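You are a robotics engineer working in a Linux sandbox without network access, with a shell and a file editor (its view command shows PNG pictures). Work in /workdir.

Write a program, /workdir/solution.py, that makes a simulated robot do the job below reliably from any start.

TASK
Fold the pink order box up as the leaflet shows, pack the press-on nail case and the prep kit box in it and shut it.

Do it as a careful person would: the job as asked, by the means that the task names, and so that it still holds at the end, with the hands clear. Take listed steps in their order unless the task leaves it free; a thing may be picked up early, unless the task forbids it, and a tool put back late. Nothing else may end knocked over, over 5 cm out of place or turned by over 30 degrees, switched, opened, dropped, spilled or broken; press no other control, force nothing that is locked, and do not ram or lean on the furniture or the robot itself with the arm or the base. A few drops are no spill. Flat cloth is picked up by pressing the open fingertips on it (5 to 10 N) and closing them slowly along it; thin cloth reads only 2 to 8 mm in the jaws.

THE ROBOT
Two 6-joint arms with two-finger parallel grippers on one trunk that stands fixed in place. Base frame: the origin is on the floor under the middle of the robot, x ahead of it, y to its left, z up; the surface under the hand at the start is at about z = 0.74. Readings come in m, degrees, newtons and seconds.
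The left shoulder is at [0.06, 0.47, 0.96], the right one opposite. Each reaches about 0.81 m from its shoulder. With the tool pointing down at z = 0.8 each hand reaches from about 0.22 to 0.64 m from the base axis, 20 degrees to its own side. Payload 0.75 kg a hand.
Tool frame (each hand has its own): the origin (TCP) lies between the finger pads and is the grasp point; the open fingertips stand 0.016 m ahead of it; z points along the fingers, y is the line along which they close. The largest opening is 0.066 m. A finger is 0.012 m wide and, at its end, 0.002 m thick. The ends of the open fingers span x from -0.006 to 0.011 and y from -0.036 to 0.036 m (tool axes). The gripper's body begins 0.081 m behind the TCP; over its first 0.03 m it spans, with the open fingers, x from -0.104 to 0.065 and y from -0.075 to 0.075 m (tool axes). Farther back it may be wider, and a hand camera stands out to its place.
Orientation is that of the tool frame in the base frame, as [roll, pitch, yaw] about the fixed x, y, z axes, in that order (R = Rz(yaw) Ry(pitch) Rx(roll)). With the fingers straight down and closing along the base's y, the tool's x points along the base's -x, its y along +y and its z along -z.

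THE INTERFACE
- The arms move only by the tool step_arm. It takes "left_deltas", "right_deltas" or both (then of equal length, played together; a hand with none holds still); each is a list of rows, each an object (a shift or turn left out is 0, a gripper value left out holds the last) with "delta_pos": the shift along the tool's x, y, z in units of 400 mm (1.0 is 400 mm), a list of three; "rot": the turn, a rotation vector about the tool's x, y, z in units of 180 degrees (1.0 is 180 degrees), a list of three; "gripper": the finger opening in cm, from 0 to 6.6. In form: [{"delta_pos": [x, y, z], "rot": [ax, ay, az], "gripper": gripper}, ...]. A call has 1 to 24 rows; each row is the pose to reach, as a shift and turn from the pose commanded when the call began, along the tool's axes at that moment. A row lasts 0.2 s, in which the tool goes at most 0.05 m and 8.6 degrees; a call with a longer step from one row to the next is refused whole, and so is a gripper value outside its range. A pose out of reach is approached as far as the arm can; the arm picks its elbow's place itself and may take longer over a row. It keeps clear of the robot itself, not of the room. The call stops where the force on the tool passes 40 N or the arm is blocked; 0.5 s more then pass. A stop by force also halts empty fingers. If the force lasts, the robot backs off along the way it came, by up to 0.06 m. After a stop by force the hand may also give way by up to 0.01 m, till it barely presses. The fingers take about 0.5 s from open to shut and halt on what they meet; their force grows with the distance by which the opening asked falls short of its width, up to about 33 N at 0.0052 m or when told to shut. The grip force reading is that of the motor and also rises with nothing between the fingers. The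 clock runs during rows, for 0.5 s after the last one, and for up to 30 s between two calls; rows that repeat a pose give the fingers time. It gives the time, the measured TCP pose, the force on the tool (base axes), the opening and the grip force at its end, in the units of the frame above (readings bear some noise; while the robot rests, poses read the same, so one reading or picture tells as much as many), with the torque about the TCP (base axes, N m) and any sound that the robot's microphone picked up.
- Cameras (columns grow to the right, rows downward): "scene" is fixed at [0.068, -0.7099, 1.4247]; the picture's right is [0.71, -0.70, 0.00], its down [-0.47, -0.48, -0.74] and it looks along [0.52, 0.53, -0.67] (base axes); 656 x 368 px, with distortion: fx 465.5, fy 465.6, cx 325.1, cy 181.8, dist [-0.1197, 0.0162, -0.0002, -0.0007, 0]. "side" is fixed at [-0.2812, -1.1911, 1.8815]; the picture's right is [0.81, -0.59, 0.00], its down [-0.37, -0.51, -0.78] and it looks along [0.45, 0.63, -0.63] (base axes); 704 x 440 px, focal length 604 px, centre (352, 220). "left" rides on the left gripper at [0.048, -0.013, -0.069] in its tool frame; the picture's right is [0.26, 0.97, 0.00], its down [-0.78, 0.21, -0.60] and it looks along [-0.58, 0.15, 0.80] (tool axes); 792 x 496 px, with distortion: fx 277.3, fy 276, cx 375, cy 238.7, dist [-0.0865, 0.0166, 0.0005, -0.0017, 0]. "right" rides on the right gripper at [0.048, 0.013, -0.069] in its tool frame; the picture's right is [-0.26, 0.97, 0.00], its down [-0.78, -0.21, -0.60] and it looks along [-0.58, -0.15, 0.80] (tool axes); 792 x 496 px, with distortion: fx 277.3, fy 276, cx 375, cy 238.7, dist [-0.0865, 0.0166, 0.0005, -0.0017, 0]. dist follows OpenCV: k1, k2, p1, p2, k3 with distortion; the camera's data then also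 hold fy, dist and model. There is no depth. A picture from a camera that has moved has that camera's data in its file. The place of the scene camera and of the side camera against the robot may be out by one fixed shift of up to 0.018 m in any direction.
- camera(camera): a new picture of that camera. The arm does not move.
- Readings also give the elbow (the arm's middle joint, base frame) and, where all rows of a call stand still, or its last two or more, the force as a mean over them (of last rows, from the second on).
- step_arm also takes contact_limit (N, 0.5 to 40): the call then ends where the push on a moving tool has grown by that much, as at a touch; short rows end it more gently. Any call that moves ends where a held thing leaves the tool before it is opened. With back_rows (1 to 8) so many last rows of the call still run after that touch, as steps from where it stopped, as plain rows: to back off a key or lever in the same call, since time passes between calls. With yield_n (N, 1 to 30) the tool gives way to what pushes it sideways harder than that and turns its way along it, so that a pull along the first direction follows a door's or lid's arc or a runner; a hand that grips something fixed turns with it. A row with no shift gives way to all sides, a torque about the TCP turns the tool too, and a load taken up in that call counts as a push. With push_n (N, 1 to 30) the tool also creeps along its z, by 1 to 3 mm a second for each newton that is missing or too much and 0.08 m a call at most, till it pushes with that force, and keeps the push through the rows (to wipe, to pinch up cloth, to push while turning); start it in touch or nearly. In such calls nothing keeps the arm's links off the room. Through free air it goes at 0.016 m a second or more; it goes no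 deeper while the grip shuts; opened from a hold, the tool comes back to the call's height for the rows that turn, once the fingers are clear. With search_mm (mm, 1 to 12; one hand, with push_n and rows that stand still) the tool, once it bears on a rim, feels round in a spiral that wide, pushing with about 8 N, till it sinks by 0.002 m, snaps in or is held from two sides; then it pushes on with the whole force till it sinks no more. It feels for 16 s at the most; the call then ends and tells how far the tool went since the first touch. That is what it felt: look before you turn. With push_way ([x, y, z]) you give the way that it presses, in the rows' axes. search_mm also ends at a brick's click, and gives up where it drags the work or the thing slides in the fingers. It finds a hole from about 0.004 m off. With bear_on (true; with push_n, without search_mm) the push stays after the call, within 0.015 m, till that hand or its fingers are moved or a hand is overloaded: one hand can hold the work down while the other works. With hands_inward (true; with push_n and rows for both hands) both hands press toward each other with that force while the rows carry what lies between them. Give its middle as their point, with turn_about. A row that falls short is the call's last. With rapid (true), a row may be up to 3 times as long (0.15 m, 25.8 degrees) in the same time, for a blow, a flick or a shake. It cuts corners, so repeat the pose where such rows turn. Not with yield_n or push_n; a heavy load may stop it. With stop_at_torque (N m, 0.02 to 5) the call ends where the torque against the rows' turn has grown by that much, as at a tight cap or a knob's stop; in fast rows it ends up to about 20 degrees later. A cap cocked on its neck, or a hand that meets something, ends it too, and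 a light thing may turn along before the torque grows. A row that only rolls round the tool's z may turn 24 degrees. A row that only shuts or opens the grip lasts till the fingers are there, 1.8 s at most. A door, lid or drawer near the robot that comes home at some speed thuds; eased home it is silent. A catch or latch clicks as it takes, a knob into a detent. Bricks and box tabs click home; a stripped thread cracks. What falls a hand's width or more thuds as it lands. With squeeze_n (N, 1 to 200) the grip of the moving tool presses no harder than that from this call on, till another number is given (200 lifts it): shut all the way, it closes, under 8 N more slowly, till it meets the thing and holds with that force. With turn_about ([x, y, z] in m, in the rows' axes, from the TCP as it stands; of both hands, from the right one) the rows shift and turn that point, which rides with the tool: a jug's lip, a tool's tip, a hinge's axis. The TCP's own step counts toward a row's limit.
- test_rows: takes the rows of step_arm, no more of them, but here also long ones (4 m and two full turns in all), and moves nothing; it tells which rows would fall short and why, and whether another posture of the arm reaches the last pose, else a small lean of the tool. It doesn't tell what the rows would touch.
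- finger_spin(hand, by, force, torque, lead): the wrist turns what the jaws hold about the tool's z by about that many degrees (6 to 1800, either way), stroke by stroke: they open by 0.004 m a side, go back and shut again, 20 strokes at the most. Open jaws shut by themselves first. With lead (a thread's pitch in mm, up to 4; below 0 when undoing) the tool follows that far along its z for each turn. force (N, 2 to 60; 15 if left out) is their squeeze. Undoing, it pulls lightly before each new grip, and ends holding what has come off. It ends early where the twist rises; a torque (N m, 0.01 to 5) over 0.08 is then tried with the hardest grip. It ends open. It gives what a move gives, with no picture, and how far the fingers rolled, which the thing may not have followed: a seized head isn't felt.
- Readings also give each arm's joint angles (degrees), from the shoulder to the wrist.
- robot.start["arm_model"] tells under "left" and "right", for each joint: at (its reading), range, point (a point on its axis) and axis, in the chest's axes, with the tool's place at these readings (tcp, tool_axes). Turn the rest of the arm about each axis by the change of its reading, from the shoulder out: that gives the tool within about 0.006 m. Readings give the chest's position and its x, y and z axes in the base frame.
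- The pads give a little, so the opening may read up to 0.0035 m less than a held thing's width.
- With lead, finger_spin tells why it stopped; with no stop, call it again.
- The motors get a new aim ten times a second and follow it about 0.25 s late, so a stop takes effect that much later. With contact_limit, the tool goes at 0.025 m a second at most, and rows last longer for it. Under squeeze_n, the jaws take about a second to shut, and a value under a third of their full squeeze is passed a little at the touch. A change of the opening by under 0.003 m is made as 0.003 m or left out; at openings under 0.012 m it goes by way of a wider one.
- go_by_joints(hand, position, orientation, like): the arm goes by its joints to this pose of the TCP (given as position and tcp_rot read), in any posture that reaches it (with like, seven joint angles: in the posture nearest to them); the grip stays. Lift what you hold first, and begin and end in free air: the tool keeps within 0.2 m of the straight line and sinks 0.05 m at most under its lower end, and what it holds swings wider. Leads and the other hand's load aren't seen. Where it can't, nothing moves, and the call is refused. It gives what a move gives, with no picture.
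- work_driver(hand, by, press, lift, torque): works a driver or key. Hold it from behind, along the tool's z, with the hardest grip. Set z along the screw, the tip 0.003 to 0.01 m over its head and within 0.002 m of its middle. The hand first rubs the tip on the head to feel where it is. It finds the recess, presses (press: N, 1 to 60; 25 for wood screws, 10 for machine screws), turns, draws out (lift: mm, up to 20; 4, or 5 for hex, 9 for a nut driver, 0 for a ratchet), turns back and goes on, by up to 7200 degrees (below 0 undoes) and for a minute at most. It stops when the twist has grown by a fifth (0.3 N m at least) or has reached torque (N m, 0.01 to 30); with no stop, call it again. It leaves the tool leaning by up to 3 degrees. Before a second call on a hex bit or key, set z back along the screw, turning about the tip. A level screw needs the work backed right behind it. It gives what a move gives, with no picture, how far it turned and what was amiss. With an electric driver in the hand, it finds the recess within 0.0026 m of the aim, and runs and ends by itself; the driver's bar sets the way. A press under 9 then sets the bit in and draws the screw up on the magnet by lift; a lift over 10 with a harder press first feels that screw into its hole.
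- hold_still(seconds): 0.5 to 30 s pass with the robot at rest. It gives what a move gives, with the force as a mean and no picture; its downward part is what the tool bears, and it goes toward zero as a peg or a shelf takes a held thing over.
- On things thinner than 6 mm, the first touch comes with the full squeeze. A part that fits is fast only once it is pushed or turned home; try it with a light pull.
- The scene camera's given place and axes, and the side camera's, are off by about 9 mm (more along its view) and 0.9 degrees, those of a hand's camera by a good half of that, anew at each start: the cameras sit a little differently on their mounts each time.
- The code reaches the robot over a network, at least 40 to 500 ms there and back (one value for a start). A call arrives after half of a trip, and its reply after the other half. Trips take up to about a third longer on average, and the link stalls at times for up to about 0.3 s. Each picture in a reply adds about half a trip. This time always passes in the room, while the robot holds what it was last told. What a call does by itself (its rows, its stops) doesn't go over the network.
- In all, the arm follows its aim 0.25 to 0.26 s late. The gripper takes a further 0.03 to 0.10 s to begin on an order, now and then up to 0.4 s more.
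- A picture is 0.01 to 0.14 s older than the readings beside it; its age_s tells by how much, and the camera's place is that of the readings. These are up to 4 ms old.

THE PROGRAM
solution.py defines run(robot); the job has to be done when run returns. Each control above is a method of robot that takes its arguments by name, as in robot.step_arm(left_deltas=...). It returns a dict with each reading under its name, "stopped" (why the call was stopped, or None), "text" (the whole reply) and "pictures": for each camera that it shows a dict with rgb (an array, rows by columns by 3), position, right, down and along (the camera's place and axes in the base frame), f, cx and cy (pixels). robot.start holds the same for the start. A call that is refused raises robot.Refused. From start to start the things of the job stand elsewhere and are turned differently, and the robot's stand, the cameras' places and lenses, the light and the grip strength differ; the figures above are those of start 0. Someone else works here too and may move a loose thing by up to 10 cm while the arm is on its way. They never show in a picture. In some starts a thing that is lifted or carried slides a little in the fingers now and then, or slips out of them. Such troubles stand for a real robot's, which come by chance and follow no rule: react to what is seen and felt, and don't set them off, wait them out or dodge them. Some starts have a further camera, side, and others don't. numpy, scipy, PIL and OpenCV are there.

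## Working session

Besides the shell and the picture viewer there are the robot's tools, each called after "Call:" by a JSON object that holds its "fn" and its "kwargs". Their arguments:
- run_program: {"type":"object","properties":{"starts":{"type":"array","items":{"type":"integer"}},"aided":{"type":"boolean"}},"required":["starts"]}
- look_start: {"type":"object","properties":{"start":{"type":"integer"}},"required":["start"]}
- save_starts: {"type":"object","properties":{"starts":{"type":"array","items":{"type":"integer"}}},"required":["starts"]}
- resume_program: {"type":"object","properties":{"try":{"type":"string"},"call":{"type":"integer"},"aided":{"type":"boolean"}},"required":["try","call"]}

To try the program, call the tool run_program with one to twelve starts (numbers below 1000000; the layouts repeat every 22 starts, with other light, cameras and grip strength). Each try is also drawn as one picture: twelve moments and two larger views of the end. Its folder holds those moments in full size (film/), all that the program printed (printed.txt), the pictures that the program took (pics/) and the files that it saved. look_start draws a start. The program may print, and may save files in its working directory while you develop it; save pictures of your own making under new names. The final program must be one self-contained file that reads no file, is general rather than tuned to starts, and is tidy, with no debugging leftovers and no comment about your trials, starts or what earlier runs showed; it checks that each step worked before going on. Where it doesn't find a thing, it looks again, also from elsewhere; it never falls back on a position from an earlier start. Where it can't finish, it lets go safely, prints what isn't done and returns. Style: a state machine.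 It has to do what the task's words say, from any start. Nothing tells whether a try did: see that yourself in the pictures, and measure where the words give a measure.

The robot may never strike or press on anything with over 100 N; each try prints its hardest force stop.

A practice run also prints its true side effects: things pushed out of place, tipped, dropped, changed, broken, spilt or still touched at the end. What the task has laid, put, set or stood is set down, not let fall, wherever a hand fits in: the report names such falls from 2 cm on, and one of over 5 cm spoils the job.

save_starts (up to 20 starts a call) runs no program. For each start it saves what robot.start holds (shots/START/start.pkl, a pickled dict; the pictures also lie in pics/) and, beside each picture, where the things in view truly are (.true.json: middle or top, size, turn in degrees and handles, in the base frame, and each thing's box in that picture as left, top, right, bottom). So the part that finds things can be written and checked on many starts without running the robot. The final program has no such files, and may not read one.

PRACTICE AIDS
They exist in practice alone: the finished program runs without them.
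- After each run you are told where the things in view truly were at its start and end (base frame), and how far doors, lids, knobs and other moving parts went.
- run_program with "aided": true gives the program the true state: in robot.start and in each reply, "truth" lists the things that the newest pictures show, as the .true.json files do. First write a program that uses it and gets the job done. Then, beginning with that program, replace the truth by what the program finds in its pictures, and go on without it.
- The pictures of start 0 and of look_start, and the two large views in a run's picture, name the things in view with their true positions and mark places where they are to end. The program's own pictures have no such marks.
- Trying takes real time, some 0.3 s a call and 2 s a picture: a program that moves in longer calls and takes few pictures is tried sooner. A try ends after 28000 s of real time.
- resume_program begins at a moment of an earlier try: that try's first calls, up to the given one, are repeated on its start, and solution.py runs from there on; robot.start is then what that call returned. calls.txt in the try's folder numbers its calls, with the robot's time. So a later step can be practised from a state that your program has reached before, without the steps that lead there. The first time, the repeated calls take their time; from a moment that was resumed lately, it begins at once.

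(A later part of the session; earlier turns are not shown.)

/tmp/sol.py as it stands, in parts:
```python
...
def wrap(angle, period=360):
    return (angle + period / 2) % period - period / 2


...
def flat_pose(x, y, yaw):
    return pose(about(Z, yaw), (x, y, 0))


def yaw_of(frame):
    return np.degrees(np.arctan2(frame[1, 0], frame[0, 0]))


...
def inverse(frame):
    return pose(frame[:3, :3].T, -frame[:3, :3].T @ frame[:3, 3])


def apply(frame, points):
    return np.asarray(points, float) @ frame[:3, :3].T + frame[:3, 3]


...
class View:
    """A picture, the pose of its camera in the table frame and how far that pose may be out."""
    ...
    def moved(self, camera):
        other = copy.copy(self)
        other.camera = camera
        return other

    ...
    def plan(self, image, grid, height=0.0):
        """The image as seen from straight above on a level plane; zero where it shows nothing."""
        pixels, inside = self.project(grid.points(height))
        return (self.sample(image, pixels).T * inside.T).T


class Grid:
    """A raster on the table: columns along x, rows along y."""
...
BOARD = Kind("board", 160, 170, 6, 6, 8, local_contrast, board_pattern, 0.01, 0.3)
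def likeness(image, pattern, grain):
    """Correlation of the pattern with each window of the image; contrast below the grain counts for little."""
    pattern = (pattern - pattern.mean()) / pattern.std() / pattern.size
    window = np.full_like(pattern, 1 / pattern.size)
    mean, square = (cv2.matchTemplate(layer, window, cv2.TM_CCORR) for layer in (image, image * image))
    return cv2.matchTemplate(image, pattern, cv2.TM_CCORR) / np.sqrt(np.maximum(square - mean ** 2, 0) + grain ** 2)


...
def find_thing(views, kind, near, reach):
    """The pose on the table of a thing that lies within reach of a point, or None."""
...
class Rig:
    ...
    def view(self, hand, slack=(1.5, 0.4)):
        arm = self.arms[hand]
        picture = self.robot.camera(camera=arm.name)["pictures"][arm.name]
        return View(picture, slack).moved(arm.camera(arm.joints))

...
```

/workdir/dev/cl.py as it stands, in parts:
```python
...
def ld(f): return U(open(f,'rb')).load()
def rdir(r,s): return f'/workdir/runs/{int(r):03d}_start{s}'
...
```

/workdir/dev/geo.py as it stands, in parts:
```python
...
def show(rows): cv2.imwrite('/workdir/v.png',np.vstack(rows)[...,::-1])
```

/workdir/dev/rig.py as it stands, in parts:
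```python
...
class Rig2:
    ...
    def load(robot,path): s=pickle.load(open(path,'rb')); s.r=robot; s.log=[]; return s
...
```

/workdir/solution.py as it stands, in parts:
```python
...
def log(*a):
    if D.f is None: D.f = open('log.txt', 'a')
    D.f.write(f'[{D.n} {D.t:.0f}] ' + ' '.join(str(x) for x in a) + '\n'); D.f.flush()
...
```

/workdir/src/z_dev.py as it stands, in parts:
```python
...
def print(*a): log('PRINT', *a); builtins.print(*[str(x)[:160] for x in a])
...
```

```bash
cd /workdir; cat src/z_dev.py; cat dev/h_sab.py; cat dev/build.py; cat dev/vs.py; cat dev/cl.py
```

```text
# ================================================================ DEV HARNESS
import pickle, io, time, traceback, builtins, os
CFG = dict(resume=None, stop=None, truth=1, maxset=4, state=None, hook=None)
#CFG#
np.set_printoptions(precision=1, suppress=True, linewidth=200)
_TN = {'lid flap': 'flap', 'left lid wing': 'left wing', 'right lid wing': 'right wing'}
class D: mv = 0; n = 0; t = 0; truth = {}; pics = {}; sets = 0; gauge = None; job = None; f = None; calls = []; fresh = set(); rel = {}
def log(*a):
    if D.f is None: D.f = open('log.txt', 'a')
    D.f.write(f'[{D.n} {D.t:.0f}] ' + ' '.join(str(x) for x in a) + '\n'); D.f.flush()
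def print(*a): log('PRINT', *a); builtins.print(*[str(x)[:160] for x in a])
def _sh(n): return ''.join(w[0] for w in n.split()) if n != 'lid' else 'lid'
def true_box():
    b = Box(np.eye(4)); b.z = 0; b.tilt = 0
    for n, t in D.truth.items():
        if n == 'pink order box': b.place = flat_pose(t['centre'][0] * 1000, t['centre'][1] * 1000, t['yaw'] + 90); b.tilt = t.get('tilt')
        elif 'now' in t and _TN.get(n[15:], n[15:]) in HINGES: b.angles[_TN.get(n[15:], n[15:])] = t['now']
    return b
def _p(M): return f'({M[0,3]:.1f} {M[1,3]:.1f} {yaw_of(M):.1f})'
def _ang(b): return ' '.join(f'{_sh(k)}={v:.0f}' for k, v in b.angles.items() if abs(v) > 1.5)
class Proxy:
    Refused = Exception
    def __init__(s, r): s.r = r; s.start = r.start; s.Refused = r.Refused; s.note(r.start)
    def note(s, rep):
        D.t = rep.get('time_s', D.t)
        tr = rep.get('truth') or []
        if isinstance(tr, dict): tr = tr.get('things', [])
        D.fresh = {t['name'] for t in tr}
        for t in tr:
            o = D.truth.get(t['name'])
            if o and t['name'] in ('press-on nail case', 'prep kit box') and 'order board' in D.truth:
                b = [x for x in tr if x['name'] == 'order board']; rel = np.subtract(t['centre'], (b[0] if b else D.truth['order board'])['centre']) * 1000; old = D.rel.get(t['name'])
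                if b and old is not None and np.abs(rel - old).max() > 8 and D.job.state.value[:4] != 'pack' and not D.job.packed and D.mv < 4: D.mv += 1; log('MOVED', t['name'], old, '->', rel)
                if b: D.rel[t['name']] = rel
            D.truth[t['name']] = t
    def __getattr__(s, name):
        def f(**k):
            rep = getattr(s.r, name)(**k); D.n += 1; s.note(rep)
            if name == 'camera': D.pics[k['camera']] = rep['pictures'][k['camera']]
            odd = {a: b for a, b in rep.items() if 'reach' in a or (a in ('stopped', 'heard') and b)}
            fs = [x.name + str(x.lineno) for x in traceback.extract_stack()[:-1] if x.filename == __file__ and not x.name.startswith('_') and x.name not in ('run', 'step', 'move', 'send')]
            if odd: log('ODD', '/'.join(fs), str(odd)[:200])
            if name != 'camera' and D.job is not None:
                tb = true_box()
                D.calls.append(dict(n=D.n, t=D.t, where=fs, box=(tb.place, tb.angles), est=D.job.box.place, rep={a: b for a, b in rep.items() if a not in ('text', 'truth', 'pictures')},
                                    goal={h: a.goal() for h, a in D.job.rig.arms.items()}))
            return rep
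        return f
_take = Rig.take_in
def _take_in(rig, rep):
    _take(rig, rep)
    if D.calls: D.calls[-1]['hand'] = {h: a.hand() for h, a in rig.arms.items()}
Rig.take_in = _take_in
class _P(pickle.Pickler):
    def persistent_id(s, o):
        if isinstance(o, Proxy): return ('robot', 0)
        if isinstance(o, Kind): return ('kind', o.name)
        if isinstance(o, State): return ('state', o.name)
        if isinstance(o, type) and o.__module__ == Job.__module__: return ('cls', o.__name__)
class _U(pickle.Unpickler):
    def persistent_load(s, p):
        return {'robot': lambda n: D.robot, 'kind': lambda n: {k.name: k for k in (CASE, KIT, BOARD)}[n], 'state': lambda n: State[n], 'cls': lambda n: globals()[n]}[p[0]](p[1])
def _dump(name, o):
    with open(name, 'wb') as f: _P(f).dump(o)
def _pack(views, names):
    return [dict(pic={k: (cv2.imencode('.png', v)[1] if k == 'rgb' else v) for k, v in D.pics[n].items()}, camera=v.camera, slack=v.slack) for v, n in zip(views, names)]
_view = Rig.view
def _rview(rig, hand, *a, **k):
    v = _view(rig, hand, *a, **k); v.name = NAME[hand]; v.pic = D.pics[v.name]; return v
Rig.view = _rview
def _pk(views):
    return [dict(pic={k: (cv2.imencode('.png', x)[1] if k == 'rgb' else x) for k, x in v.pic.items()}, camera=v.camera, slack=v.slack) for v in views if hasattr(v, 'pic')]
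_rec = recognise_box
def recognise_box(views, box, spans, *a, **k):
    t0 = time.process_time(); seen = _rec(views, box, spans, *a, **k); tb = true_box(); dt = time.process_time() - t0
    _dump(f'look_{D.n:04d}.pkl', dict(views=_pk(views), place=box.place, angles=box.angles, spans=spans, true=(tb.place, tb.angles) if D.truth else None, gauge=D.gauge, state=D.job.state.name))
    if not D.truth:
        log('LOOK', None if seen is None else _p(seen.place) + ' ' + _ang(seen), f'{dt:.1f}s'); return seen
    g = (D.gauge if D.gauge is not None else np.eye(4)) @ tb.place
    if seen is None: log('LOOK none; true', _p(g), _ang(tb))
    else: log('LOOK true', _p(g), _ang(tb), '| err', _p(inverse(g) @ seen.place), ' '.join(f'{_sh(k)}{seen.angles[k]-v:+.0f}' for k, v in tb.angles.items() if abs(seen.angles[k] - v) > 2.5), f'sup {support(views, seen):.0f}/{lit_points(views, seen)} {dt:.1f}s', 'TILT' * (tb.tilt > 2))
    if CFG['truth']:
        ok = seen is not None and apart(seen.place, g)[0] < 6 and apart(seen.place, g)[1] < 3
        seen = box.changed(tb.angles, seen.place if ok else g)
    return seen
_find = find_thing
_KN = {'nail case': 'press-on nail case', 'prep kit box': 'prep kit box', 'board': 'order board'}
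def find_thing(views, kind, near, reach, *a, **k):
    seen = _find(views, kind, near, reach, *a, **k); t = D.truth.get(_KN[kind.name])
    g = None if t is None else (D.gauge if D.gauge is not None else np.eye(4)) @ flat_pose(t['centre'][0] * 1000, t['centre'][1] * 1000, t['yaw'] + 90)
    if _pk(views): _dump(f'thing_{D.n:04d}.pkl', dict(views=_pk(views), kind=kind.name, near=near, reach=reach, true=g, fresh=_KN[kind.name] in D.fresh))
    log('FIND', kind.name, None if seen is None else _p(seen), 'true', None if g is None else _p(g))
    if CFG['truth'] and g is not None and _KN[kind.name] in D.fresh and (seen is None or apart(seen, g)[0] > 12): log('  override'); return g
    return seen
_sight = Calibration.sight
def _csight(c, hand, blank):
    n = len(c.sightings); t0 = time.process_time(); b = _sight(c, hand, blank); tb = true_box(); a = c.rig.arms[hand]
    if D.truth and len(c.sightings) > n: D.gauge = b.place @ inverse(tb.place)
    log('SIGHT', NAME[hand], 'ok' if len(c.sightings) > n else 'FAIL', 'lay', c.lay, _p(b.place), 'true', _p(tb.place), 'mount', a.mount[:3, 3], f'{time.process_time()-t0:.1f}s')
    return b
Calibration.sight = _csight
_step = Job.step
class _Stop(Exception): pass
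def _jstep(job):
    _dump(f'ck_{D.n:04d}_{job.state.name}.pkl', (job, D.gauge, D.truth))
    log('STEP', job.state.name, job.visits[job.state] + 1, f'real {time.time()-D.t0:.0f}')
    if job.state.name == CFG['stop']: raise _Stop
    _step(job)
Job.step = _jstep
_off = Job.back_off
def _back_off(job):
    D.sets += 1; tb = true_box(); log('SETBACK at', traceback.format_exc(limit=-3).replace('\n', ' ').split('in ', 1)[-1][:0], 'true', _p(tb.place), _ang(tb))
    if D.sets > CFG['maxset']: raise _Stop
    _off(job)
Job.back_off = _back_off
def run(robot):
    D.t0 = time.time(); D.robot = Proxy(robot)
    try:
        if CFG['resume']:
            job, D.gauge, truth = _U(open(CFG['resume'], 'rb')).load(); D.truth = {**truth, **D.truth} if D.truth else {}; D.n = int(os.path.basename(CFG['resume'])[3:7])
            if CFG['state']: job.state = State[CFG['state']]
        else: job = Job(D.robot)
        D.job = job
        if CFG['hook']: globals()['job'] = job; exec(CFG['hook'], globals())
        job.run()
    except _Stop: log('STOP')
    except Exception: log(traceback.format_exc()); builtins.print(traceback.format_exc(limit=-2)[-400:])
    finally:
        tb = true_box(); log('END', _p(tb.place), _ang(tb), f'real {time.time()-D.t0:.0f}'); _dump('calls.pkl', D.calls)
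_h = int(round(D.robot.start['left_position'][0] * 1e4)) + int(round(D.robot.start['right_position'][1] * 1e4))
_mode, _drop = _h % 3, (_h // 3) % 4
log('SAB mode', _mode, 'drop', _drop); builtins.print('SAB', _mode, _drop)
_left = [(0, 1, 3)[_mode], _drop]
_pf = Job.push_flap
def _push(j, depth):
    if _left[0] > 0: _left[0] -= 1; depth = -9
    _pf(j, depth)
Job.push_flap = _push
_pi = Job.put_in
def _put(j, kind):
    if _left[1] and kind is (CASE, KIT)[(_h // 12) % 2]:
        how = _left[1]; _left[1] = 0; here = j.goal(LEFT)
        if how == 1: j.put_aside(j.places[BOARD][:3, 3] + 195 * X + 30 * Y); return
        j.places[kind] = j.box.place @ shift(SLOTS[kind][0])
        at = tip((0, (170, 25)[how - 2], 86), about(Y, (8, 14)[how - 2]) @ lean(LEFT, 0, 0))
        j.move(LEFT, [shift(z=75) @ here, at]); j.move(LEFT, [at], grip=66, rest=4); j.move(LEFT, [at], grip=0, rest=4)
        raise Setback('SAB drop')
    _pi(j, kind)
Job.put_in = _put
import sys,glob
def source(dev=False):
    fs=sorted(glob.glob('/workdir/src/[a-y]_*.py'))+(['/workdir/src/z_dev.py'] if dev else [])
    return ''.join(open(f).read() for f in fs)
def load():
    import types; m=types.ModuleType('sol'); sys.modules['sol']=m; open('/tmp/sol.py','w').write(source()); exec(compile(source(),'/tmp/sol.py','exec'),m.__dict__); return m
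if __name__=='__main__': open('/workdir/solution.py','w').write(source())
"""vs.py RUNGLOB : visits per state, setbacks"""
import sys,glob,re,collections
for d in sorted(glob.glob(f'/workdir/runs/{sys.argv[1]}')):
    L=open(d+'/log.txt').read(); c=collections.Counter(re.findall(r'STEP (\w+)',L))
    print(d.split('/')[-1][4:],' '.join(f'{k[:5]}{v}' for k,v in c.items()),'| moved' if 'MOVED' in L else '',[m[:70] for m in re.findall(r'\[(\d+ \d+\] PRINT Setback.*)',L.replace('while trying to',''))][:2])
"""cl.py RUN START FROM TO [hinges]: per-call table"""
from vis import *
class U(pickle.Unpickler):
    def persistent_load(s,p):
        import sol
        return {'robot':lambda n:None,'kind':lambda n:{k.name:k for k in(CASE,KIT,BOARD)}[n],'state':lambda n:State[n],'cls':lambda n:getattr(sol,n)}[p[0]](p[1])
def ld(f): return U(open(f,'rb')).load()
def rdir(r,s): return f'/workdir/runs/{int(r):03d}_start{s}'
def sh(n): return short(n) if n!='lid' else 'lid'
if __name__=='__main__':
    d=rdir(*sys.argv[1:3]); C=ld(d+'/calls.pkl'); a,b=map(int,sys.argv[3:5]); prev=None
    for c in C:
        P,A=c['box']
        if a<=c['n']<=b:
            ck=[f for f in sorted(glob.glob(d+'/ck_*.pkl')) if int(f.split('ck_')[1][:4])<=c['n']][-1]; G=ld(ck)[1]; G=np.eye(4) if G is None else G
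            o=f"{c['n']} {'/'.join(w for w in c['where'][1:3] if not w.startswith('travel'))[-22:]:22} B{P[0,3]:.0f},{P[1,3]:.0f},{yaw_of(P):.0f}"
            for h in NAME:
                if prev is None or apart(c['hand'][h],prev['hand'][h])[0]>0.5 or apart(c['goal'][h],prev['goal'][h])[0]>0.5:
                    t=apply(inverse(G@P)@c['hand'][h],FINGERTIP); e=c['est'][:3,:3].T@(apply(c['hand'][h],FINGERTIP)-apply(c['goal'][h],FINGERTIP))
                    o+=f" {NAME[h][0].upper()}({t[0]:.0f},{t[1]:.0f},{t[2]:.1f}) e({e[0]:.0f},{e[1]:.0f},{e[2]:.0f}) w{c['rep'][NAME[h]+'_gripper_width']*1000:.0f}"
            o+=' '+' '.join(f'{sh(k)}={v:.0f}' for k,v in A.items() if prev is None and abs(v)>1.5 or prev is not None and abs(v-prev['box'][1][k])>1.5)
            print(o); prev=c
```

```bash
cd /workdir; python3 dev/build.py; cd dev; python3 vs.py '065*'; for s in 7 104 110; do echo == $s; grep -E "FIND board|PRINT|STEP (CLEAR|SURV|FETCH|TIDY)" ../runs/065_start$s/log.txt | head -42 | cut -c1-150; done
```

```text
start100 SURVE1 CLEAR2 FETCH2 SIDES4 EARS4 FRONT2 INNER2 BACK_2 WINGS4 PACK9  ['306 912] PRINT Setback  pack the nail case and the prep kit box: the l', '323 933] PRINT Setback while backing off: the left arm cannot reach it']
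start104 SURVE1 CLEAR16 | moved []
start107 SURVE1 CLEAR2 FETCH2 SIDES5 EARS4 FRONT2 INNER2 BACK_2 WINGS4 PACK9  ['93 283] PRINT Setback  fold the sides up: stopped in row 10 (left hand', '321 900] PRINT Setback  pack the nail case and the prep kit box: SAB d']
start109 SURVE1 CLEAR2 FETCH3 SIDES4 EARS4 FRONT2 INNER2 BACK_2 WINGS4 PACK9 SHUT3 PRESS1 TIDY3  ['212 609] PRINT Setback  fold the inner wall down and lock it: stopped ', '320 875] PRINT Setback  pack the nail case and the prep kit box: the p']
start110 SURVE2 CLEAR3 FETCH4 SIDES3 EARS4 FRONT2 INNER2 BACK_2 WINGS4 PACK7 SHUT6 PRESS1 TIDY2  ['37 76] PRINT Setback  slide the board aside: the board is not to be se', '323 945] PRINT Setback  pack the nail case and the prep kit box: SAB d']
start118 SURVE1 CLEAR2 FETCH2 SIDES4 EARS4 FRONT2 INNER2 BACK_2 WINGS4 PACK6 SHUT6 PRESS1 TIDY2  ['73 210] PRINT Setback  fold the sides up: stopped in row 10 (right han', '355 936] PRINT Setback  shut the lid: the box cannot be made out']
start120 SURVE1 CLEAR2 FETCH2 SIDES3 EARS4 FRONT2 INNER2 BACK_2 WINGS4 PACK7 SHUT4 PRESS1 TIDY2  ['280 899] PRINT Setback  pack the nail case and the prep kit box: SAB d']
start18 SURVE1 CLEAR2 FETCH3 SIDES3 EARS4 FRONT2 INNER2 BACK_2 WINGS4 PACK7 SHUT3 PRESS1 TIDY2  []
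start7 SURVE7 CLEAR8  ['37 84] PRINT Setback  slide the board aside: the board is not to be se', '68 154] PRINT Setback  slide the board aside: the board is not to be s']
== 7
[0 0] STEP SURVEY 1 real 0
[8 19] STEP CLEAR_TABLE 1 real 22
[11 30] FIND board (372.1 39.0 179.0) true (380.9 38.5 -0.7)
[14 36] FIND board (378.1 39.8 -179.0) true (380.7 37.9 -0.6)
[18 50] STEP CLEAR_TABLE 2 real 49
[21 56] FIND board (552.1 420.0 90.0) true (383.0 334.9 -0.6)
[23 60] FIND board (551.1 441.5 90.0) true (383.0 334.9 -0.6)
[25 62] FIND board (381.5 340.8 0.0) true (383.0 334.9 -0.6)
[27 66] FIND board (552.5 419.8 90.0) true (383.0 334.9 -0.6)
[29 70] FIND board (550.0 442.3 90.0) true (383.0 334.9 -0.6)
[31 73] FIND board (381.3 340.6 0.0) true (383.0 334.9 -0.6)
[33 77] FIND board (551.3 420.6 -90.0) true (383.0 334.9 -0.6)
[35 81] FIND board (550.3 442.1 -90.0) true (383.0 334.9 -0.6)
[37 84] FIND board (381.7 340.5 0.0) true (383.0 334.9 -0.6)
[37 84] PRINT Setback while trying to slide the board aside: the board is not to be seen
[37 84] STEP SURVEY 2 real 81
[49 113] STEP CLEAR_TABLE 3 real 117
[52 125] FIND board (379.8 327.0 89.0) true (382.1 335.0 -0.6)
[54 128] FIND board (551.3 419.5 90.0) true (382.1 335.0 -0.6)
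[56 132] FIND board (381.9 340.4 180.0) true (382.1 335.0 -0.6)
[58 136] FIND board (551.9 420.4 -90.0) true (382.1 335.0 -0.6)
[60 140] FIND board (381.6 340.4 0.0) true (382.1 335.0 -0.6)
[62 143] FIND board (551.6 420.4 -90.0) true (382.1 335.0 -0.6)
[64 147] FIND board (550.6 442.9 90.0) true (382.1 335.0 -0.6)
[66 150] FIND board (377.2 346.4 -91.0) true (382.1 335.0 -0.6)
[68 154] FIND board (552.2 420.4 90.0) true (382.1 335.0 -0.6)
[68 154] PRINT Setback while trying to slide the board aside: the board is not to be seen
[68 154] STEP SURVEY 3 real 149
[80 183] STEP CLEAR_TABLE 4 real 179
[83 196] FIND board (552.0 419.0 90.0) true (381.3 334.9 -0.6)
[85 200] FIND board (551.0 441.5 -90.0) true (381.3 334.9 -0.6)
[87 202] FIND board (381.4 339.8 0.0) true (381.3 334.9 -0.6)
[89 206] FIND board (551.4 420.8 -90.0) true (381.3 334.9 -0.6)
[91 210] FIND board (381.9 340.2 180.0) true (381.3 334.9 -0.6)
[93 214] FIND board (550.9 420.2 -90.0) true (381.3 334.9 -0.6)
[95 218] FIND board (381.5 339.6 0.0) true (381.3 334.9 -0.6)
[97 221] FIND board (551.5 420.6 -90.0) true (381.3 334.9 -0.6)
[99 225] FIND board (550.5 442.1 -90.0) true (381.3 334.9 -0.6)
[99 225] PRINT Setback while trying to slide the board aside: the board is not to be seen
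[99 225] STEP SURVEY 4 real 213
[111 254] STEP CLEAR_TABLE 5 real 245
[114 267] FIND board (379.4 326.7 89.0) true (381.2 334.9 -0.5)
== 104
[0 0] STEP SURVEY 1 real 0
[8 19] STEP CLEAR_TABLE 1 real 24
[11 28] FIND board (334.0 247.4 -177.0) true (327.7 242.8 -0.0)
[13 31] FIND board (334.9 249.4 -179.0) true (327.7 242.8 -0.0)
[16 36] FIND board (329.8 244.6 179.0) true (326.5 243.9 0.1)
[20 47] STEP CLEAR_TABLE 2 real 48
[23 52] FIND board (328.3 243.9 -178.0) true (326.5 243.9 0.1)
[25 55] FIND board (329.3 244.9 179.0) true (326.5 243.9 0.1)
[29 65] STEP CLEAR_TABLE 3 real 62
[32 70] FIND board (328.3 244.9 -178.0) true (326.5 243.9 0.1)
[34 73] FIND board (329.3 244.9 179.0) true (326.5 243.9 0.1)
[38 84] STEP CLEAR_TABLE 4 real 77
[41 89] FIND board (327.3 243.9 2.0) true (326.5 243.9 0.1)
[43 92] FIND board (329.8 244.9 179.0) true (326.5 243.9 0.1)
[47 102] STEP CLEAR_TABLE 5 real 92
[50 108] FIND board (328.3 244.9 -178.0) true (326.5 243.9 0.1)
[52 110] FIND board (329.3 244.9 179.0) true (326.5 243.9 0.1)
[56 121] STEP CLEAR_TABLE 6 real 106
[59 126] FIND board (327.2 246.4 2.0) true (326.5 245.9 0.1)
[61 129] FIND board (329.7 247.4 -179.0) true (326.5 245.9 0.1)
[65 140] STEP CLEAR_TABLE 7 real 121
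[68 145] FIND board (328.2 246.4 -178.0) true (326.5 245.9 0.1)
[70 148] FIND board (329.2 246.4 -179.0) true (326.5 245.9 0.1)
[74 158] STEP CLEAR_TABLE 8 real 136
[77 164] FIND board (308.8 417.5 90.0) true (326.5 245.9 0.1)
[79 166] FIND board (307.8 420.0 90.0) true (326.5 245.9 0.1)
[88 187] STEP CLEAR_TABLE 9 real 161
[90 190] FIND board (307.8 420.0 90.0) true (326.5 245.9 0.1)
[99 211] STEP CLEAR_TABLE 10 real 182
[101 214] FIND board (327.7 247.7 179.0) true (326.5 245.9 0.1)
[103 217] FIND board (328.7 247.2 179.0) true (326.5 245.9 0.1)
[107 228] STEP CLEAR_TABLE 11 real 195
[110 233] FIND board (329.2 248.4 180.0) true (326.5 245.9 0.1)
[112 236] FIND board (329.1 246.9 179.0) true (326.5 245.9 0.1)
[116 247] STEP CLEAR_TABLE 12 real 209
[119 252] FIND board (329.2 248.4 180.0) true (326.5 245.9 0.1)
[121 255] FIND board (329.1 246.9 179.0) true (326.5 245.9 0.1)
[125 266] STEP CLEAR_TABLE 13 real 224
[128 271] FIND board (329.2 248.4 180.0) true (326.5 245.9 0.1)
[130 274] FIND board (329.1 246.9 179.0) true (326.5 245.9 0.1)
[134 284] STEP CLEAR_TABLE 14 real 238
[137 289] FIND board (329.2 248.4 180.0) true (326.5 245.9 0.1)
== 110
[0 0] STEP SURVEY 1 real 0
[8 17] STEP CLEAR_TABLE 1 real 18
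[11 26] FIND board (430.4 39.9 179.0) true (426.5 34.9 -0.2)
[14 31] FIND board (427.9 38.5 179.0) true (426.4 35.7 -0.2)
[18 44] STEP CLEAR_TABLE 2 real 47
[21 50] FIND board (597.9 419.0 -90.0) true (424.3 333.7 -1.2)
[23 53] FIND board (427.4 338.4 -2.0) true (424.3 333.7 -1.2)
[25 56] FIND board (597.4 418.4 90.0) true (424.3 333.7 -1.2)
[27 59] FIND board (427.0 338.3 -2.0) true (424.3 333.7 -1.2)
[29 62] FIND board (598.0 418.3 90.0) true (424.3 333.7 -1.2)
[31 66] FIND board (427.2 338.2 -2.0) true (424.3 333.7 -1.2)
[33 69] FIND board (597.2 418.2 -90.0) true (424.3 333.7 -1.2)
[35 72] FIND board (426.8 338.1 -2.0) true (424.3 333.7 -1.2)
[37 76] FIND board (596.8 418.1 90.0) true (424.3 333.7 -1.2)
[37 76] PRINT Setback while trying to slide the board aside: the board is not to be seen
[37 76] STEP SURVEY 2 real 78
[48 98] STEP CLEAR_TABLE 3 real 102
[51 109] FIND board (424.0 337.7 178.0) true (424.4 334.0 -1.2)
[51 109] STEP FETCH_BLANK 1 real 109
[61 138] STEP FETCH_BLANK 2 real 148
[68 157] STEP FETCH_BLANK 3 real 169
[75 176] STEP FETCH_BLANK 4 real 186
[323 945] PRINT Setback while trying to pack the nail case and the prep kit box: SAB drop
[353 1015] PRINT Setback while trying to pack the nail case and the prep kit box: the left arm cannot reach its place
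[370 1036] PRINT Setback while backing off: the left arm cannot reach its place
[506 1363] STEP TIDY 1 real 1517
[510 1379] FIND board (423.1 338.7 -2.0) true (426.6 334.3 -1.7)
[514 1392] STEP TIDY 2 real 1535
[517 1398] FIND board (428.5 58.4 -1.0) true (429.2 55.2 -1.7)
[522 1411] PRINT The box is folded, packed and shut.
```

```bash
cd /workdir; sed -n 1,110p src/b_vision.py; cat dev/vis.py | head -60
```

```text
# ---------------------------------------------------------------- pictures

class View:
    """A picture, the pose of its camera in the table frame and how far that pose may be out."""

    def __init__(self, picture, slack=(9.0, 1.0)):
        self.focal = np.array([picture["f"], picture.get("fy", picture["f"])])
        self.centre = np.array([picture["cx"], picture["cy"]])
        self.distortion = picture.get("dist", np.zeros(5))
        axes = np.column_stack([picture["right"], picture["down"], picture["along"]])
        self.camera = pose(Rotation.from_matrix(axes).as_matrix(), np.array(picture["position"]) * 1000 - TABLE_TOP)
        self.slack = slack
        self.colour = cv2.GaussianBlur(np.asarray(picture["rgb"], np.float32), (0, 0), 0.6)
        self.light = self.colour.mean(2)
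        self.magenta = self.colour @ np.float32([1, -2, 1])     # a warm or cold cast hardly changes it
        self.pink = 3 * self.magenta / (np.minimum(self.light, 130) + 30)      # about 1 on the card, 0 on the table
        card = np.clip((self.pink - 0.4) / 0.2, -1, 1) * (self.light > 25)
        lit = self.light > 0.45 * np.average(self.light, weights=(card > 0.9) + 1e-6)
        self.card = (card * (lit | (card > 0))).astype(np.float32)      # 1 on the card, -1 off it, 0 on the dark fingers

    def moved(self, camera):
        other = copy.copy(self)
        other.camera = camera
        return other

    def project(self, points):
        """Pixels of the points, and which of them lie in the picture."""
        local = apply(inverse(self.camera), points)
        x, y = np.moveaxis(local[..., :2] / np.maximum(local[..., 2:], 1e-3), -1, 0)
        k1, k2, p1, p2, k3 = self.distortion
        r2 = np.minimum(x * x + y * y, 4)
        gain = 1 + r2 * (k1 + r2 * (k2 + r2 * k3))
        pixels = np.stack([x * gain + 2 * p1 * x * y + p2 * (r2 + 2 * x * x),
                           y * gain + 2 * p2 * x * y + p1 * (r2 + 2 * y * y)], -1) * self.focal + self.centre
        inside = (pixels > 4).all(-1) & (pixels < np.array(self.light.shape[::-1]) - 5).all(-1)
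        return pixels, inside & (r2 < 4) & (local[..., 2] > 15)

    def slopes(self, points, normals):
        """How far each point's pixel moves along its normal for a mm along each axis."""
        pixels = self.project(points[:, None] + np.vstack([np.zeros(3), np.eye(3) * 0.1]))[0]
        return np.einsum("pak,pk->pa", pixels[:, 1:] - pixels[:, :1], normals) / 0.1

    @staticmethod
    def sample(image, pixels):
        pixels = np.clip(pixels, -9, 9999).astype(np.float32)
        return cv2.remap(image, pixels, None, cv2.INTER_LINEAR, borderMode=cv2.BORDER_REPLICATE)

    def plan(self, image, grid, height=0.0):
        """The image as seen from straight above on a level plane; zero where it shows nothing."""
        pixels, inside = self.project(grid.points(height))
        return (self.sample(image, pixels).T * inside.T).T


class Grid:
    """A raster on the table: columns along x, rows along y."""

    def __init__(self, centre, reach, cell):
        self.cell = cell
        self.middle = int(reach / cell)
        self.corner = np.array(centre[:2], float) - self.middle * cell
        self.shape = (2 * self.middle + 1,) * 2

    def points(self, height):
        rows, columns = np.indices(self.shape)
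        return np.dstack([self.corner[0] + columns * self.cell, self.corner[1] + rows * self.cell,
                          np.full(self.shape, height)])

    def paint(self, canvas, polygon, value):
        cells = np.round((polygon[:, :2] - self.corner) / self.cell * 16).astype(np.int32)
        cv2.fillConvexPoly(canvas, cells, value, shift=4)

    def slide(self, evidence, pattern, reach):
        """Match of the pattern with the evidence for every shift up to reach."""
        margin = int(reach / self.cell)
        padded = cv2.copyMakeBorder(evidence, *[margin] * 4, cv2.BORDER_CONSTANT, value=0)
        return cv2.matchTemplate(padded, pattern, cv2.TM_CCORR)

    def peak(self, match):
        """The best match and its shift."""
        _, best, _, cell = cv2.minMaxLoc(match)
        return best, (np.array(cell) - np.array(match.shape[::-1]) // 2) * self.cell


def summit(scores, steps):
    """Height and place, finer than a step, of the highest score in each row."""
    rows = np.arange(len(scores))
    best = np.clip(scores.argmax(1), 1, scores.shape[1] - 2)
    before, top, after = (scores[rows, best + k] for k in (-1, 0, 1))
    fine = np.clip((before - after) / np.minimum(before - 2 * top + after, -1e-6), -1, 1)
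    return top, steps[best] + fine * (steps[1] - steps[0]) / 2


def camera_mount(view, mount, opening):
    """The hand camera's pose in the tool frame, corrected by where it sees the fingertips."""
    points, ways, signs = [], [], []
    for side in (1, -1):
        near, far, outer = (np.array([x, side * (opening / 2 + y), 16])
                            for x, y in ((8.3, -0.44), (-1.35, -0.44), (8.3, 1.8)))
        for start, way, parts, sign in ((near, far - near, (0.2, 0.8), side),
                                        (outer, np.array([0.207, 0.415 * side, -1]), (2, 22), -side),
                                        (far, np.array([-0.35, 0.094 * side, -1]), (2, 22), side)):
            points += [start + way * part for part in np.linspace(*parts, 8)]
            ways += [way] * 8
            signs += [sign] * 8
    points = np.array(points)
    view = view.moved(mount)
    along = unit(view.project(points + 0.01 * np.array(ways))[0] - view.project(points)[0])
    normals = along[:, ::-1] * [-1, 1] * np.array(signs)[:, None]
import sys; sys.path.insert(0,'/workdir/dev')
import build,pickle,time,glob,json
build.load()
from sol import *
np.set_printoptions(precision=1,suppress=True,linewidth=200)
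TN={'back wall':'back wall','front wall':'front wall','wall top':'wall top','inner wall':'inner wall','lid':'lid','lid flap':'flap'}
for s in('left','right'):
    for k in('side','front ear','back ear'): TN[f'{s} {k}']=f'{s} {k}'
    TN[f'{s} lid wing']=f'{s} wing'
def true_box(tr,old=None):
    b=old.changed() if old else Box(np.eye(4))
    for t in tr:
        if t['name']=='pink order box': b.place=flat_pose(t['centre'][0]*1000,t['centre'][1]*1000,t['yaw']+90)
        elif 'now' in t and t['name'][15:] in TN: b.angles[TN[t['name'][15:]]]=t['now']
    return b
def overlay(view,box,sc=1):
    im=np.clip(view.colour,0,255).astype(np.uint8).copy(); st=np.arange(-4,4.01,.5)
    if sc!=1: im=cv2.resize(im,None,fx=sc,fy=sc,interpolation=cv2.INTER_CUBIC)
    ch,P,px,n,s=OUTLINE.trace(view,box.frames(),st,EVERY_POINT)
    if len(ch):
        h,m=summit(s,st)
        for p,hh,mm in zip(px,h,m): cv2.circle(im,tuple(np.round(((p+.5)*sc-.5)*16).astype(int).tolist()),16,(0,255,0) if hh>9 and abs(mm)<1.5 else (255,255,0) if hh>9 else (0,80,255),-1,cv2.LINE_AA,4)
    return im
def show(ims,cols=2,sc=1.0):
    h=max(i.shape[0] for i in ims);w=max(i.shape[1] for i in ims); W=np.zeros((h*((len(ims)+cols-1)//cols),w*cols,3),np.uint8)
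    for k,i in enumerate(ims): W[k//cols*h:,k%cols*w:][:i.shape[0],:i.shape[1]]=i
    cv2.imwrite('/workdir/v.png',cv2.resize(W,None,fx=sc,fy=sc,interpolation=cv2.INTER_AREA)[...,::-1])
def mm(M): M=M.copy(); M[:3,3]=M[:3,3]*1000-TABLE_TOP; return M
def short(n): return ''.join(w[0] for w in n.split())
```

```bash
cd /workdir/dev; cat ev3.py; python3 cl.py 65 104 16 21; python3 cl.py 65 104 26 30; grep -E "^\[(1[0-9]|2[0-9]) " ../runs/065_start104/log.txt | cut -c1-170; cat > o16.py <<'E'
"""o16.py RUN/START/CALL ... : show thing pictures"""
from cl import *
def views_of(d):
    out=[]
    for v in d['views']:
        p=dict(v['pic']); p['rgb']=cv2.imdecode(p['rgb'],1); out.append(View(p,v['slack']).moved(v['camera']))
    return out
if __name__=='__main__':
    ims=[]
    for a in sys.argv[1:]:
        r,s,n=a.split('/'); d=ld(rdir(r,s)+f'/thing_{int(n):04d}.pkl'); ims.append(np.clip(views_of(d)[0].colour,0,255).astype(np.uint8))
    show(ims,2,0.9)
E
python3 o16.py 65/7/21 65/7/25 65/104/16 65/104/77
```

```text
"""ev3.py LIM state-prefixes runglob"""
from ev import *
lim=float(sys.argv[1]); fs=sorted(f for g in sys.argv[3:] for f in glob.glob(f'/workdir/runs/{g}/look_*.pkl') if ld(f)['true'] is not None and ld(f)['state'][:4] in sys.argv[2].split(','))
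R=Pool(2).map(one,fs)
for r in R:
    if r[2]==99 or max(abs(v) for k,v in r[1].items() if 'fe' not in k and k!='over')>lim: print(r[0][:120])
print(len(R))
17 de_board1231/slide1212 B321,-55,2 L(26,364,25.9) e(3,-0,-1) w0 R(-43,-188,151.7) e(0,1,2) w66 
18 de_board1231/slide1212 B321,-55,2 L(23,368,3.5) e(-1,4,-3) w0 
19 de_board1231/slide1212 B321,-55,2 L(22,368,0.4) e(-2,4,-3) w0 
20 de_board1231/slide1213 B321,-55,2 L(28,461,1.7) e(-1,-2,-2) w0 
21 spot1163               B321,-55,2 L(28,461,75.3) e(-1,-2,0) w0 
26 de_board1231/slide1212 B321,-55,2 L(23,366,27.3) e(-1,2,0) w0 R(-43,-189,151.7) e(0,1,2) w66 
27 de_board1231/slide1212 B321,-55,2 L(22,367,2.7) e(-3,3,-4) w0 
28 de_board1231/slide1212 B321,-55,2 L(22,367,-1.2) e(-3,4,-4) w0 
29 de_board1231/slide1213 B321,-55,2 L(28,461,0.8) e(-1,-2,-2) w0 
30 spot1163               B321,-55,2 L(32,460,77.1) e(3,-3,2) w0 
[11 28] FIND board (334.0 247.4 -177.0) true (327.7 242.8 -0.0)
[13 31] FIND board (334.9 249.4 -179.0) true (327.7 242.8 -0.0)
[13 31] FIND prep kit box (367.6 249.5 -4.0) true (363.7 242.8 -5.0)
[13 31] FIND nail case (295.0 245.5 4.0) true (289.7 242.9 3.0)
[14 31] SIGHT left ok lay 0 (322.8 -51.1 2.1) true (321.0 -55.0 2.0) mount [ 43.2 -11.7 -71.5] 1.6s
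[16 36] FIND board (329.8 244.6 179.0) true (326.5 243.9 0.1)
[16 36] FIND prep kit box (362.5 245.2 -5.0) true (362.5 243.9 -4.9)
[16 36] FIND nail case (290.8 242.0 3.0) true (288.5 243.9 3.1)
[20 47] STEP CLEAR_TABLE 2 real 48
[23 52] FIND board (328.3 243.9 -178.0) true (326.5 243.9 0.1)
[25 55] FIND board (329.3 244.9 179.0) true (326.5 243.9 0.1)
[25 55] FIND prep kit box (363.0 244.9 175.0) true (362.5 243.9 -4.9)
[25 55] FIND nail case (290.9 242.0 3.0) true (288.5 243.9 3.1)
[29 65] STEP CLEAR_TABLE 3 real 62
```

View /workdir/v.png

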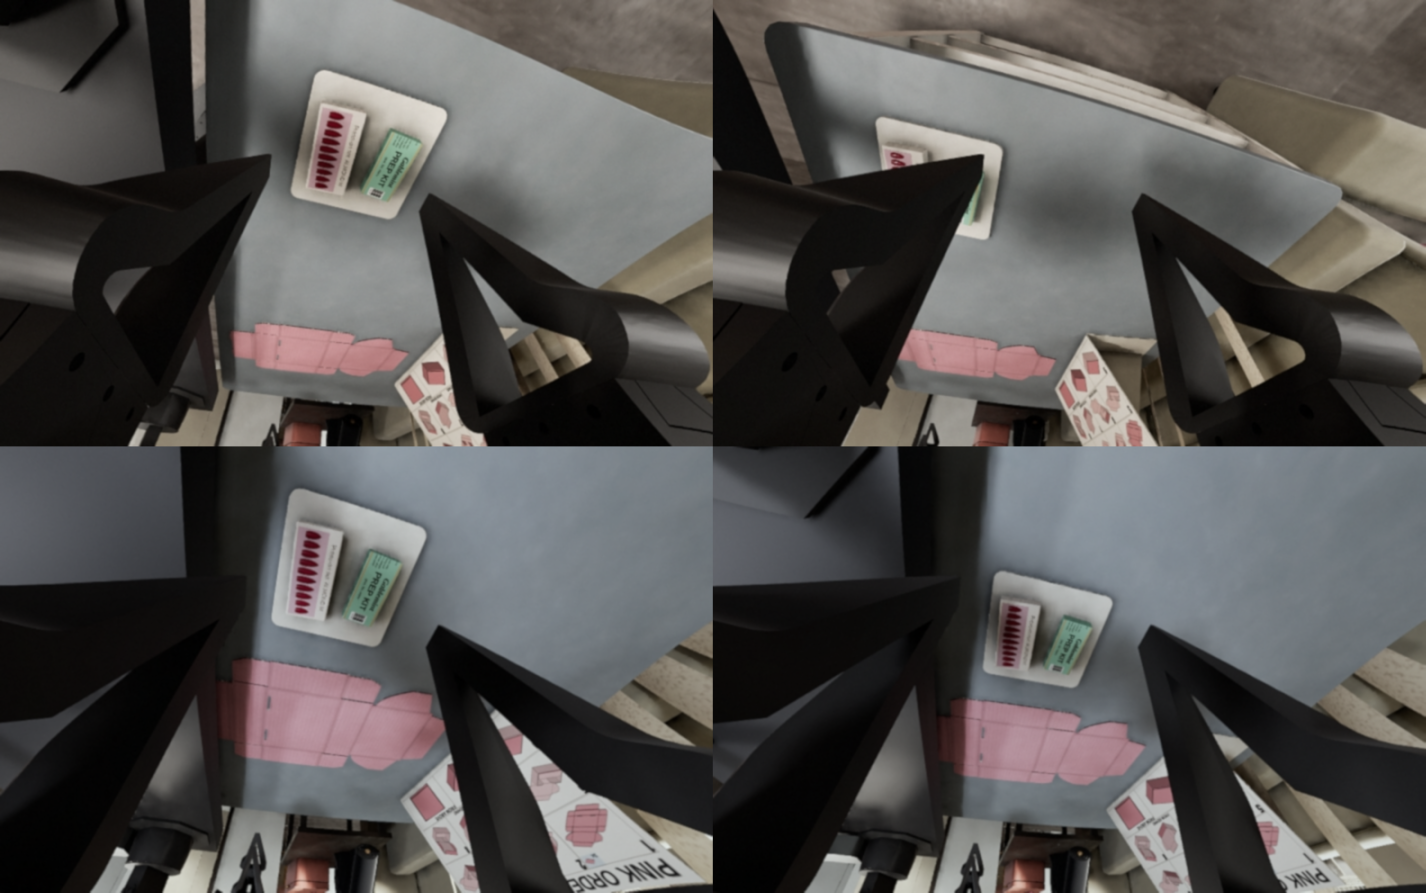

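```bash
cd /workdir/dev; cat > ev5.py <<'E'
"""collect board pictures (a few per start)"""
from o16 import *
import collections
L=collections.defaultdict(list)
for f in sorted(glob.glob('/workdir/runs/0[4-9]*/thing_*.pkl')):
    d=ld(f)
    if d['kind']=='board' and d['true'] is not None: L[f.split('_start')[1].split('/')[0]].append(f)
out=[];ims=[]
for s,fs in L.items():
    keep={}
    for f in fs:
        d=ld(f); keep[(tuple(np.round(d['true'][:2,3]/40)),tuple(np.round(np.array(d['near'][:2])/40)))]=f
    out+=list(keep.values()); print(s,len(fs),len(keep),end=' | ')
    ims.append(np.clip(views_of(ld(fs[-1]))[0].colour,0,255).astype(np.uint8)[20:300,240:560])
pickle.dump(out,open('/tmp/boards.pkl','wb')); print(len(out)); show(ims,7,0.65)
E
python3 ev5.py
```

```text
0 4 2 | 16 2 2 | 7 67 9 | 12 2 2 | 19 2 2 | 3 23 4 | 11 2 2 | 13 2 2 | 4 3 3 | 5 2 2 | 6 2 2 | 9 4 2 | 1 2 2 | 14 4 4 | 15 2 2 | 17 4 3 | 18 3 3 | 2 2 2 | 20 2 2 | 100 1 1 | 104 14 3 | 107 1 1 | 109 4 3 | 110 11 4 | 118 2 2 | 120 3 3 | 69
```

View /workdir/v.png

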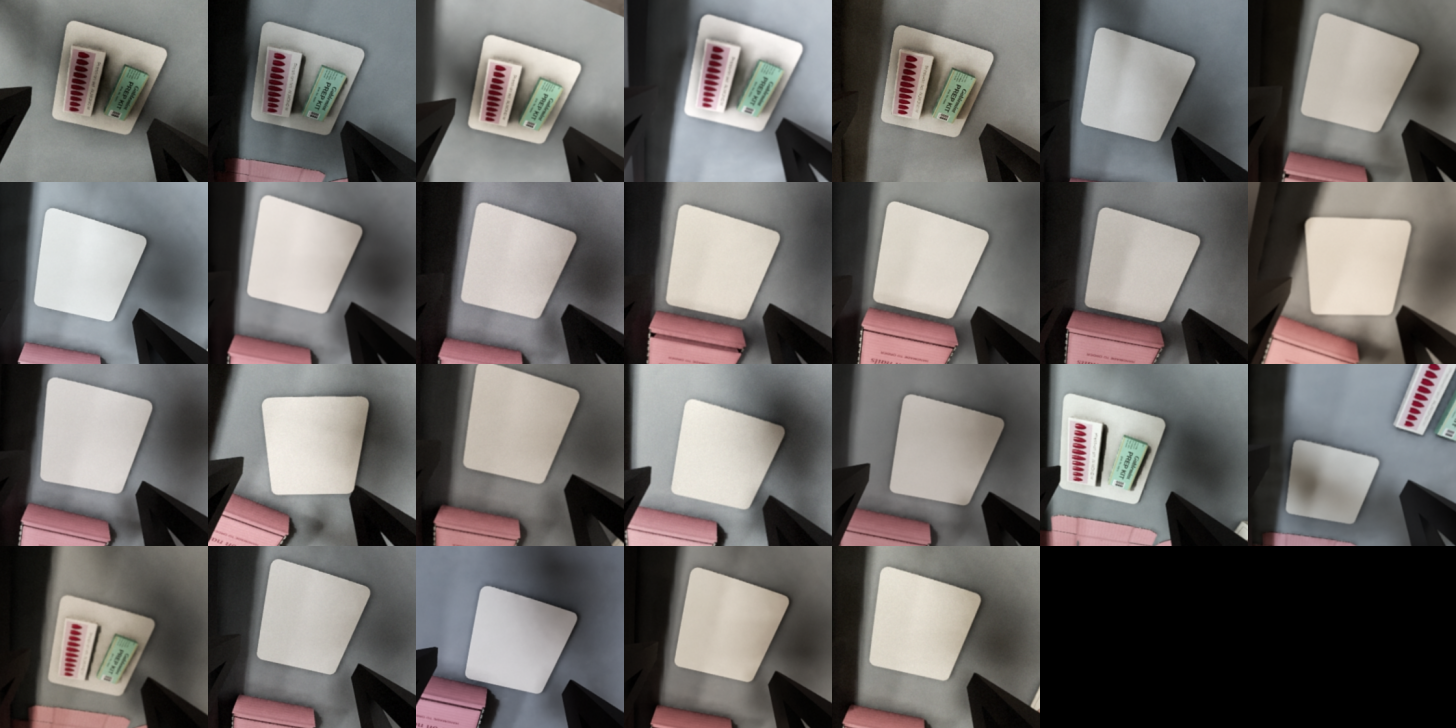

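```bash
cd /workdir/dev; cat > ev6.py <<'E'
from o16 import *
import sol
from multiprocessing import Pool
fs=pickle.load(open('/tmp/boards.pkl','rb'))
def lc(sig,clip):
    def f(view):
        b=np.log(np.maximum(view.light,35)); return np.clip((b-cv2.GaussianBlur(b,(0,0),sig))/clip,-1,1)
    return f
def pat(a,b,w):
    def f(x,y):
        o=np.maximum(np.abs(x)-a,np.abs(y)-b); return -np.sign(o)*np.clip(1.3-np.abs(o)/w,0,1)
    return f
V={'old':BOARD,'g2':BOARD._replace(feature=lc(6,.06),grain=2),'g2c.1':BOARD._replace(feature=lc(6,.1),grain=2),
   'g2 80':BOARD._replace(feature=lc(6,.06),grain=2,pattern=pat(79,84,8)),'s10':BOARD._replace(feature=lc(10,.1),grain=2,pattern=pat(79,84,12),margin=14)}
def one(f):
    d=ld(f); v=views_of(d)[0]; near=np.array(d['near']); T=d['true']; res={}
    for name,kind in V.items():
        feature=kind.feature(v); cell=2.5
        half=np.array([kind.width,kind.length])/2+kind.margin
        x,y=np.meshgrid(*[np.arange(-int(s/cell)-1/3,int(s/cell)+0.5,1/3)*cell for s in half])
        P=cv2.resize(kind.pattern(x,y).astype(np.float32),None,fx=1/3,fy=1/3,interpolation=cv2.INTER_AREA)
        g=Grid(near,np.linalg.norm(half)+150,cell); plan=v.plan(feature,g,kind.top); good=bad=-1
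        for yaw in np.arange(-90,90,4):
            t=cv2.warpAffine(plan,cv2.getRotationMatrix2D((g.middle,g.middle),float(yaw),1),g.shape); m=likeness(t,P,kind.grain)
            c=apply(inverse(flat_pose(*near[:2],yaw)),T[:3,3]); r,cc=np.indices(m.shape); dd=np.hypot((cc-m.shape[1]//2)*cell-c[0],(r-m.shape[0]//2)*cell-c[1])
            good=max(good,m[dd<25].max() if (dd<25).any() else -1); bad=max(bad,m[dd>45].max())
        p=find_thing([v],kind._replace(threshold=-1),near,150)
        res[name]=(good,bad,np.linalg.norm((p-T)[:2,3]),wrap(yaw_of(p)-yaw_of(T),180))
    return f,np.linalg.norm(near[:2]-T[:2,3]),res
R=Pool(2).map(one,fs)
for n in V:
    A=np.array([r[2][n] for r in R if r[1]<70]); B=np.array([r[2][n] for r in R])
    print(n,'true min %.2f med %.2f'%(A[:,0].min(),np.median(A[:,0])),'false max %.2f med %.2f'%(B[:,1].max(),np.median(B[:,1])),'pos err max %.0f'%A[:,2].max(),'90-conf',(abs(A[:,3])>45).sum(),'of',len(A), 'far',[(round(r[2][n][0],2),int(r[2][n][2])) for r in R if r[1]>=70])
E
time python3 ev6.py | sed 's/np.float32//g'
```

```text
old true min 0.32 med 0.55 false max 0.47 med 0.32 pos err max 193 90-conf 10 of 64 far [((0.35), 5), ((0.35), 6), ((0.52), 3), ((0.53), 2), ((0.36), 5)]
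g2 true min 0.12 med 0.16 false max 0.13 med 0.09 pos err max 33 90-conf 10 of 64 far [((0.12), 5), ((0.12), 11), ((0.16), 3), ((0.17), 3), ((0.13), 5)]
g2c.1 true min 0.12 med 0.15 false max 0.12 med 0.08 pos err max 27 90-conf 11 of 64 far [((0.12), 5), ((0.12), 11), ((0.15), 3), ((0.17), 3), ((0.13), 5)]
g2 80 true min 0.12 med 0.18 false max 0.12 med 0.09 pos err max 30 90-conf 0 of 64 far [((0.13), 3), ((0.13), 3), ((0.18), 1), ((0.19), 1), ((0.15), 3)]
s10 true min 0.17 med 0.21 false max 0.13 med 0.11 pos err max 29 90-conf 0 of 64 far [((0.15), 3), ((0.14), 3), ((0.22), 2), ((0.23), 1), ((0.16), 3)]
real	0m41.630s
user	1m17.854s
sys	0m1.613s
```

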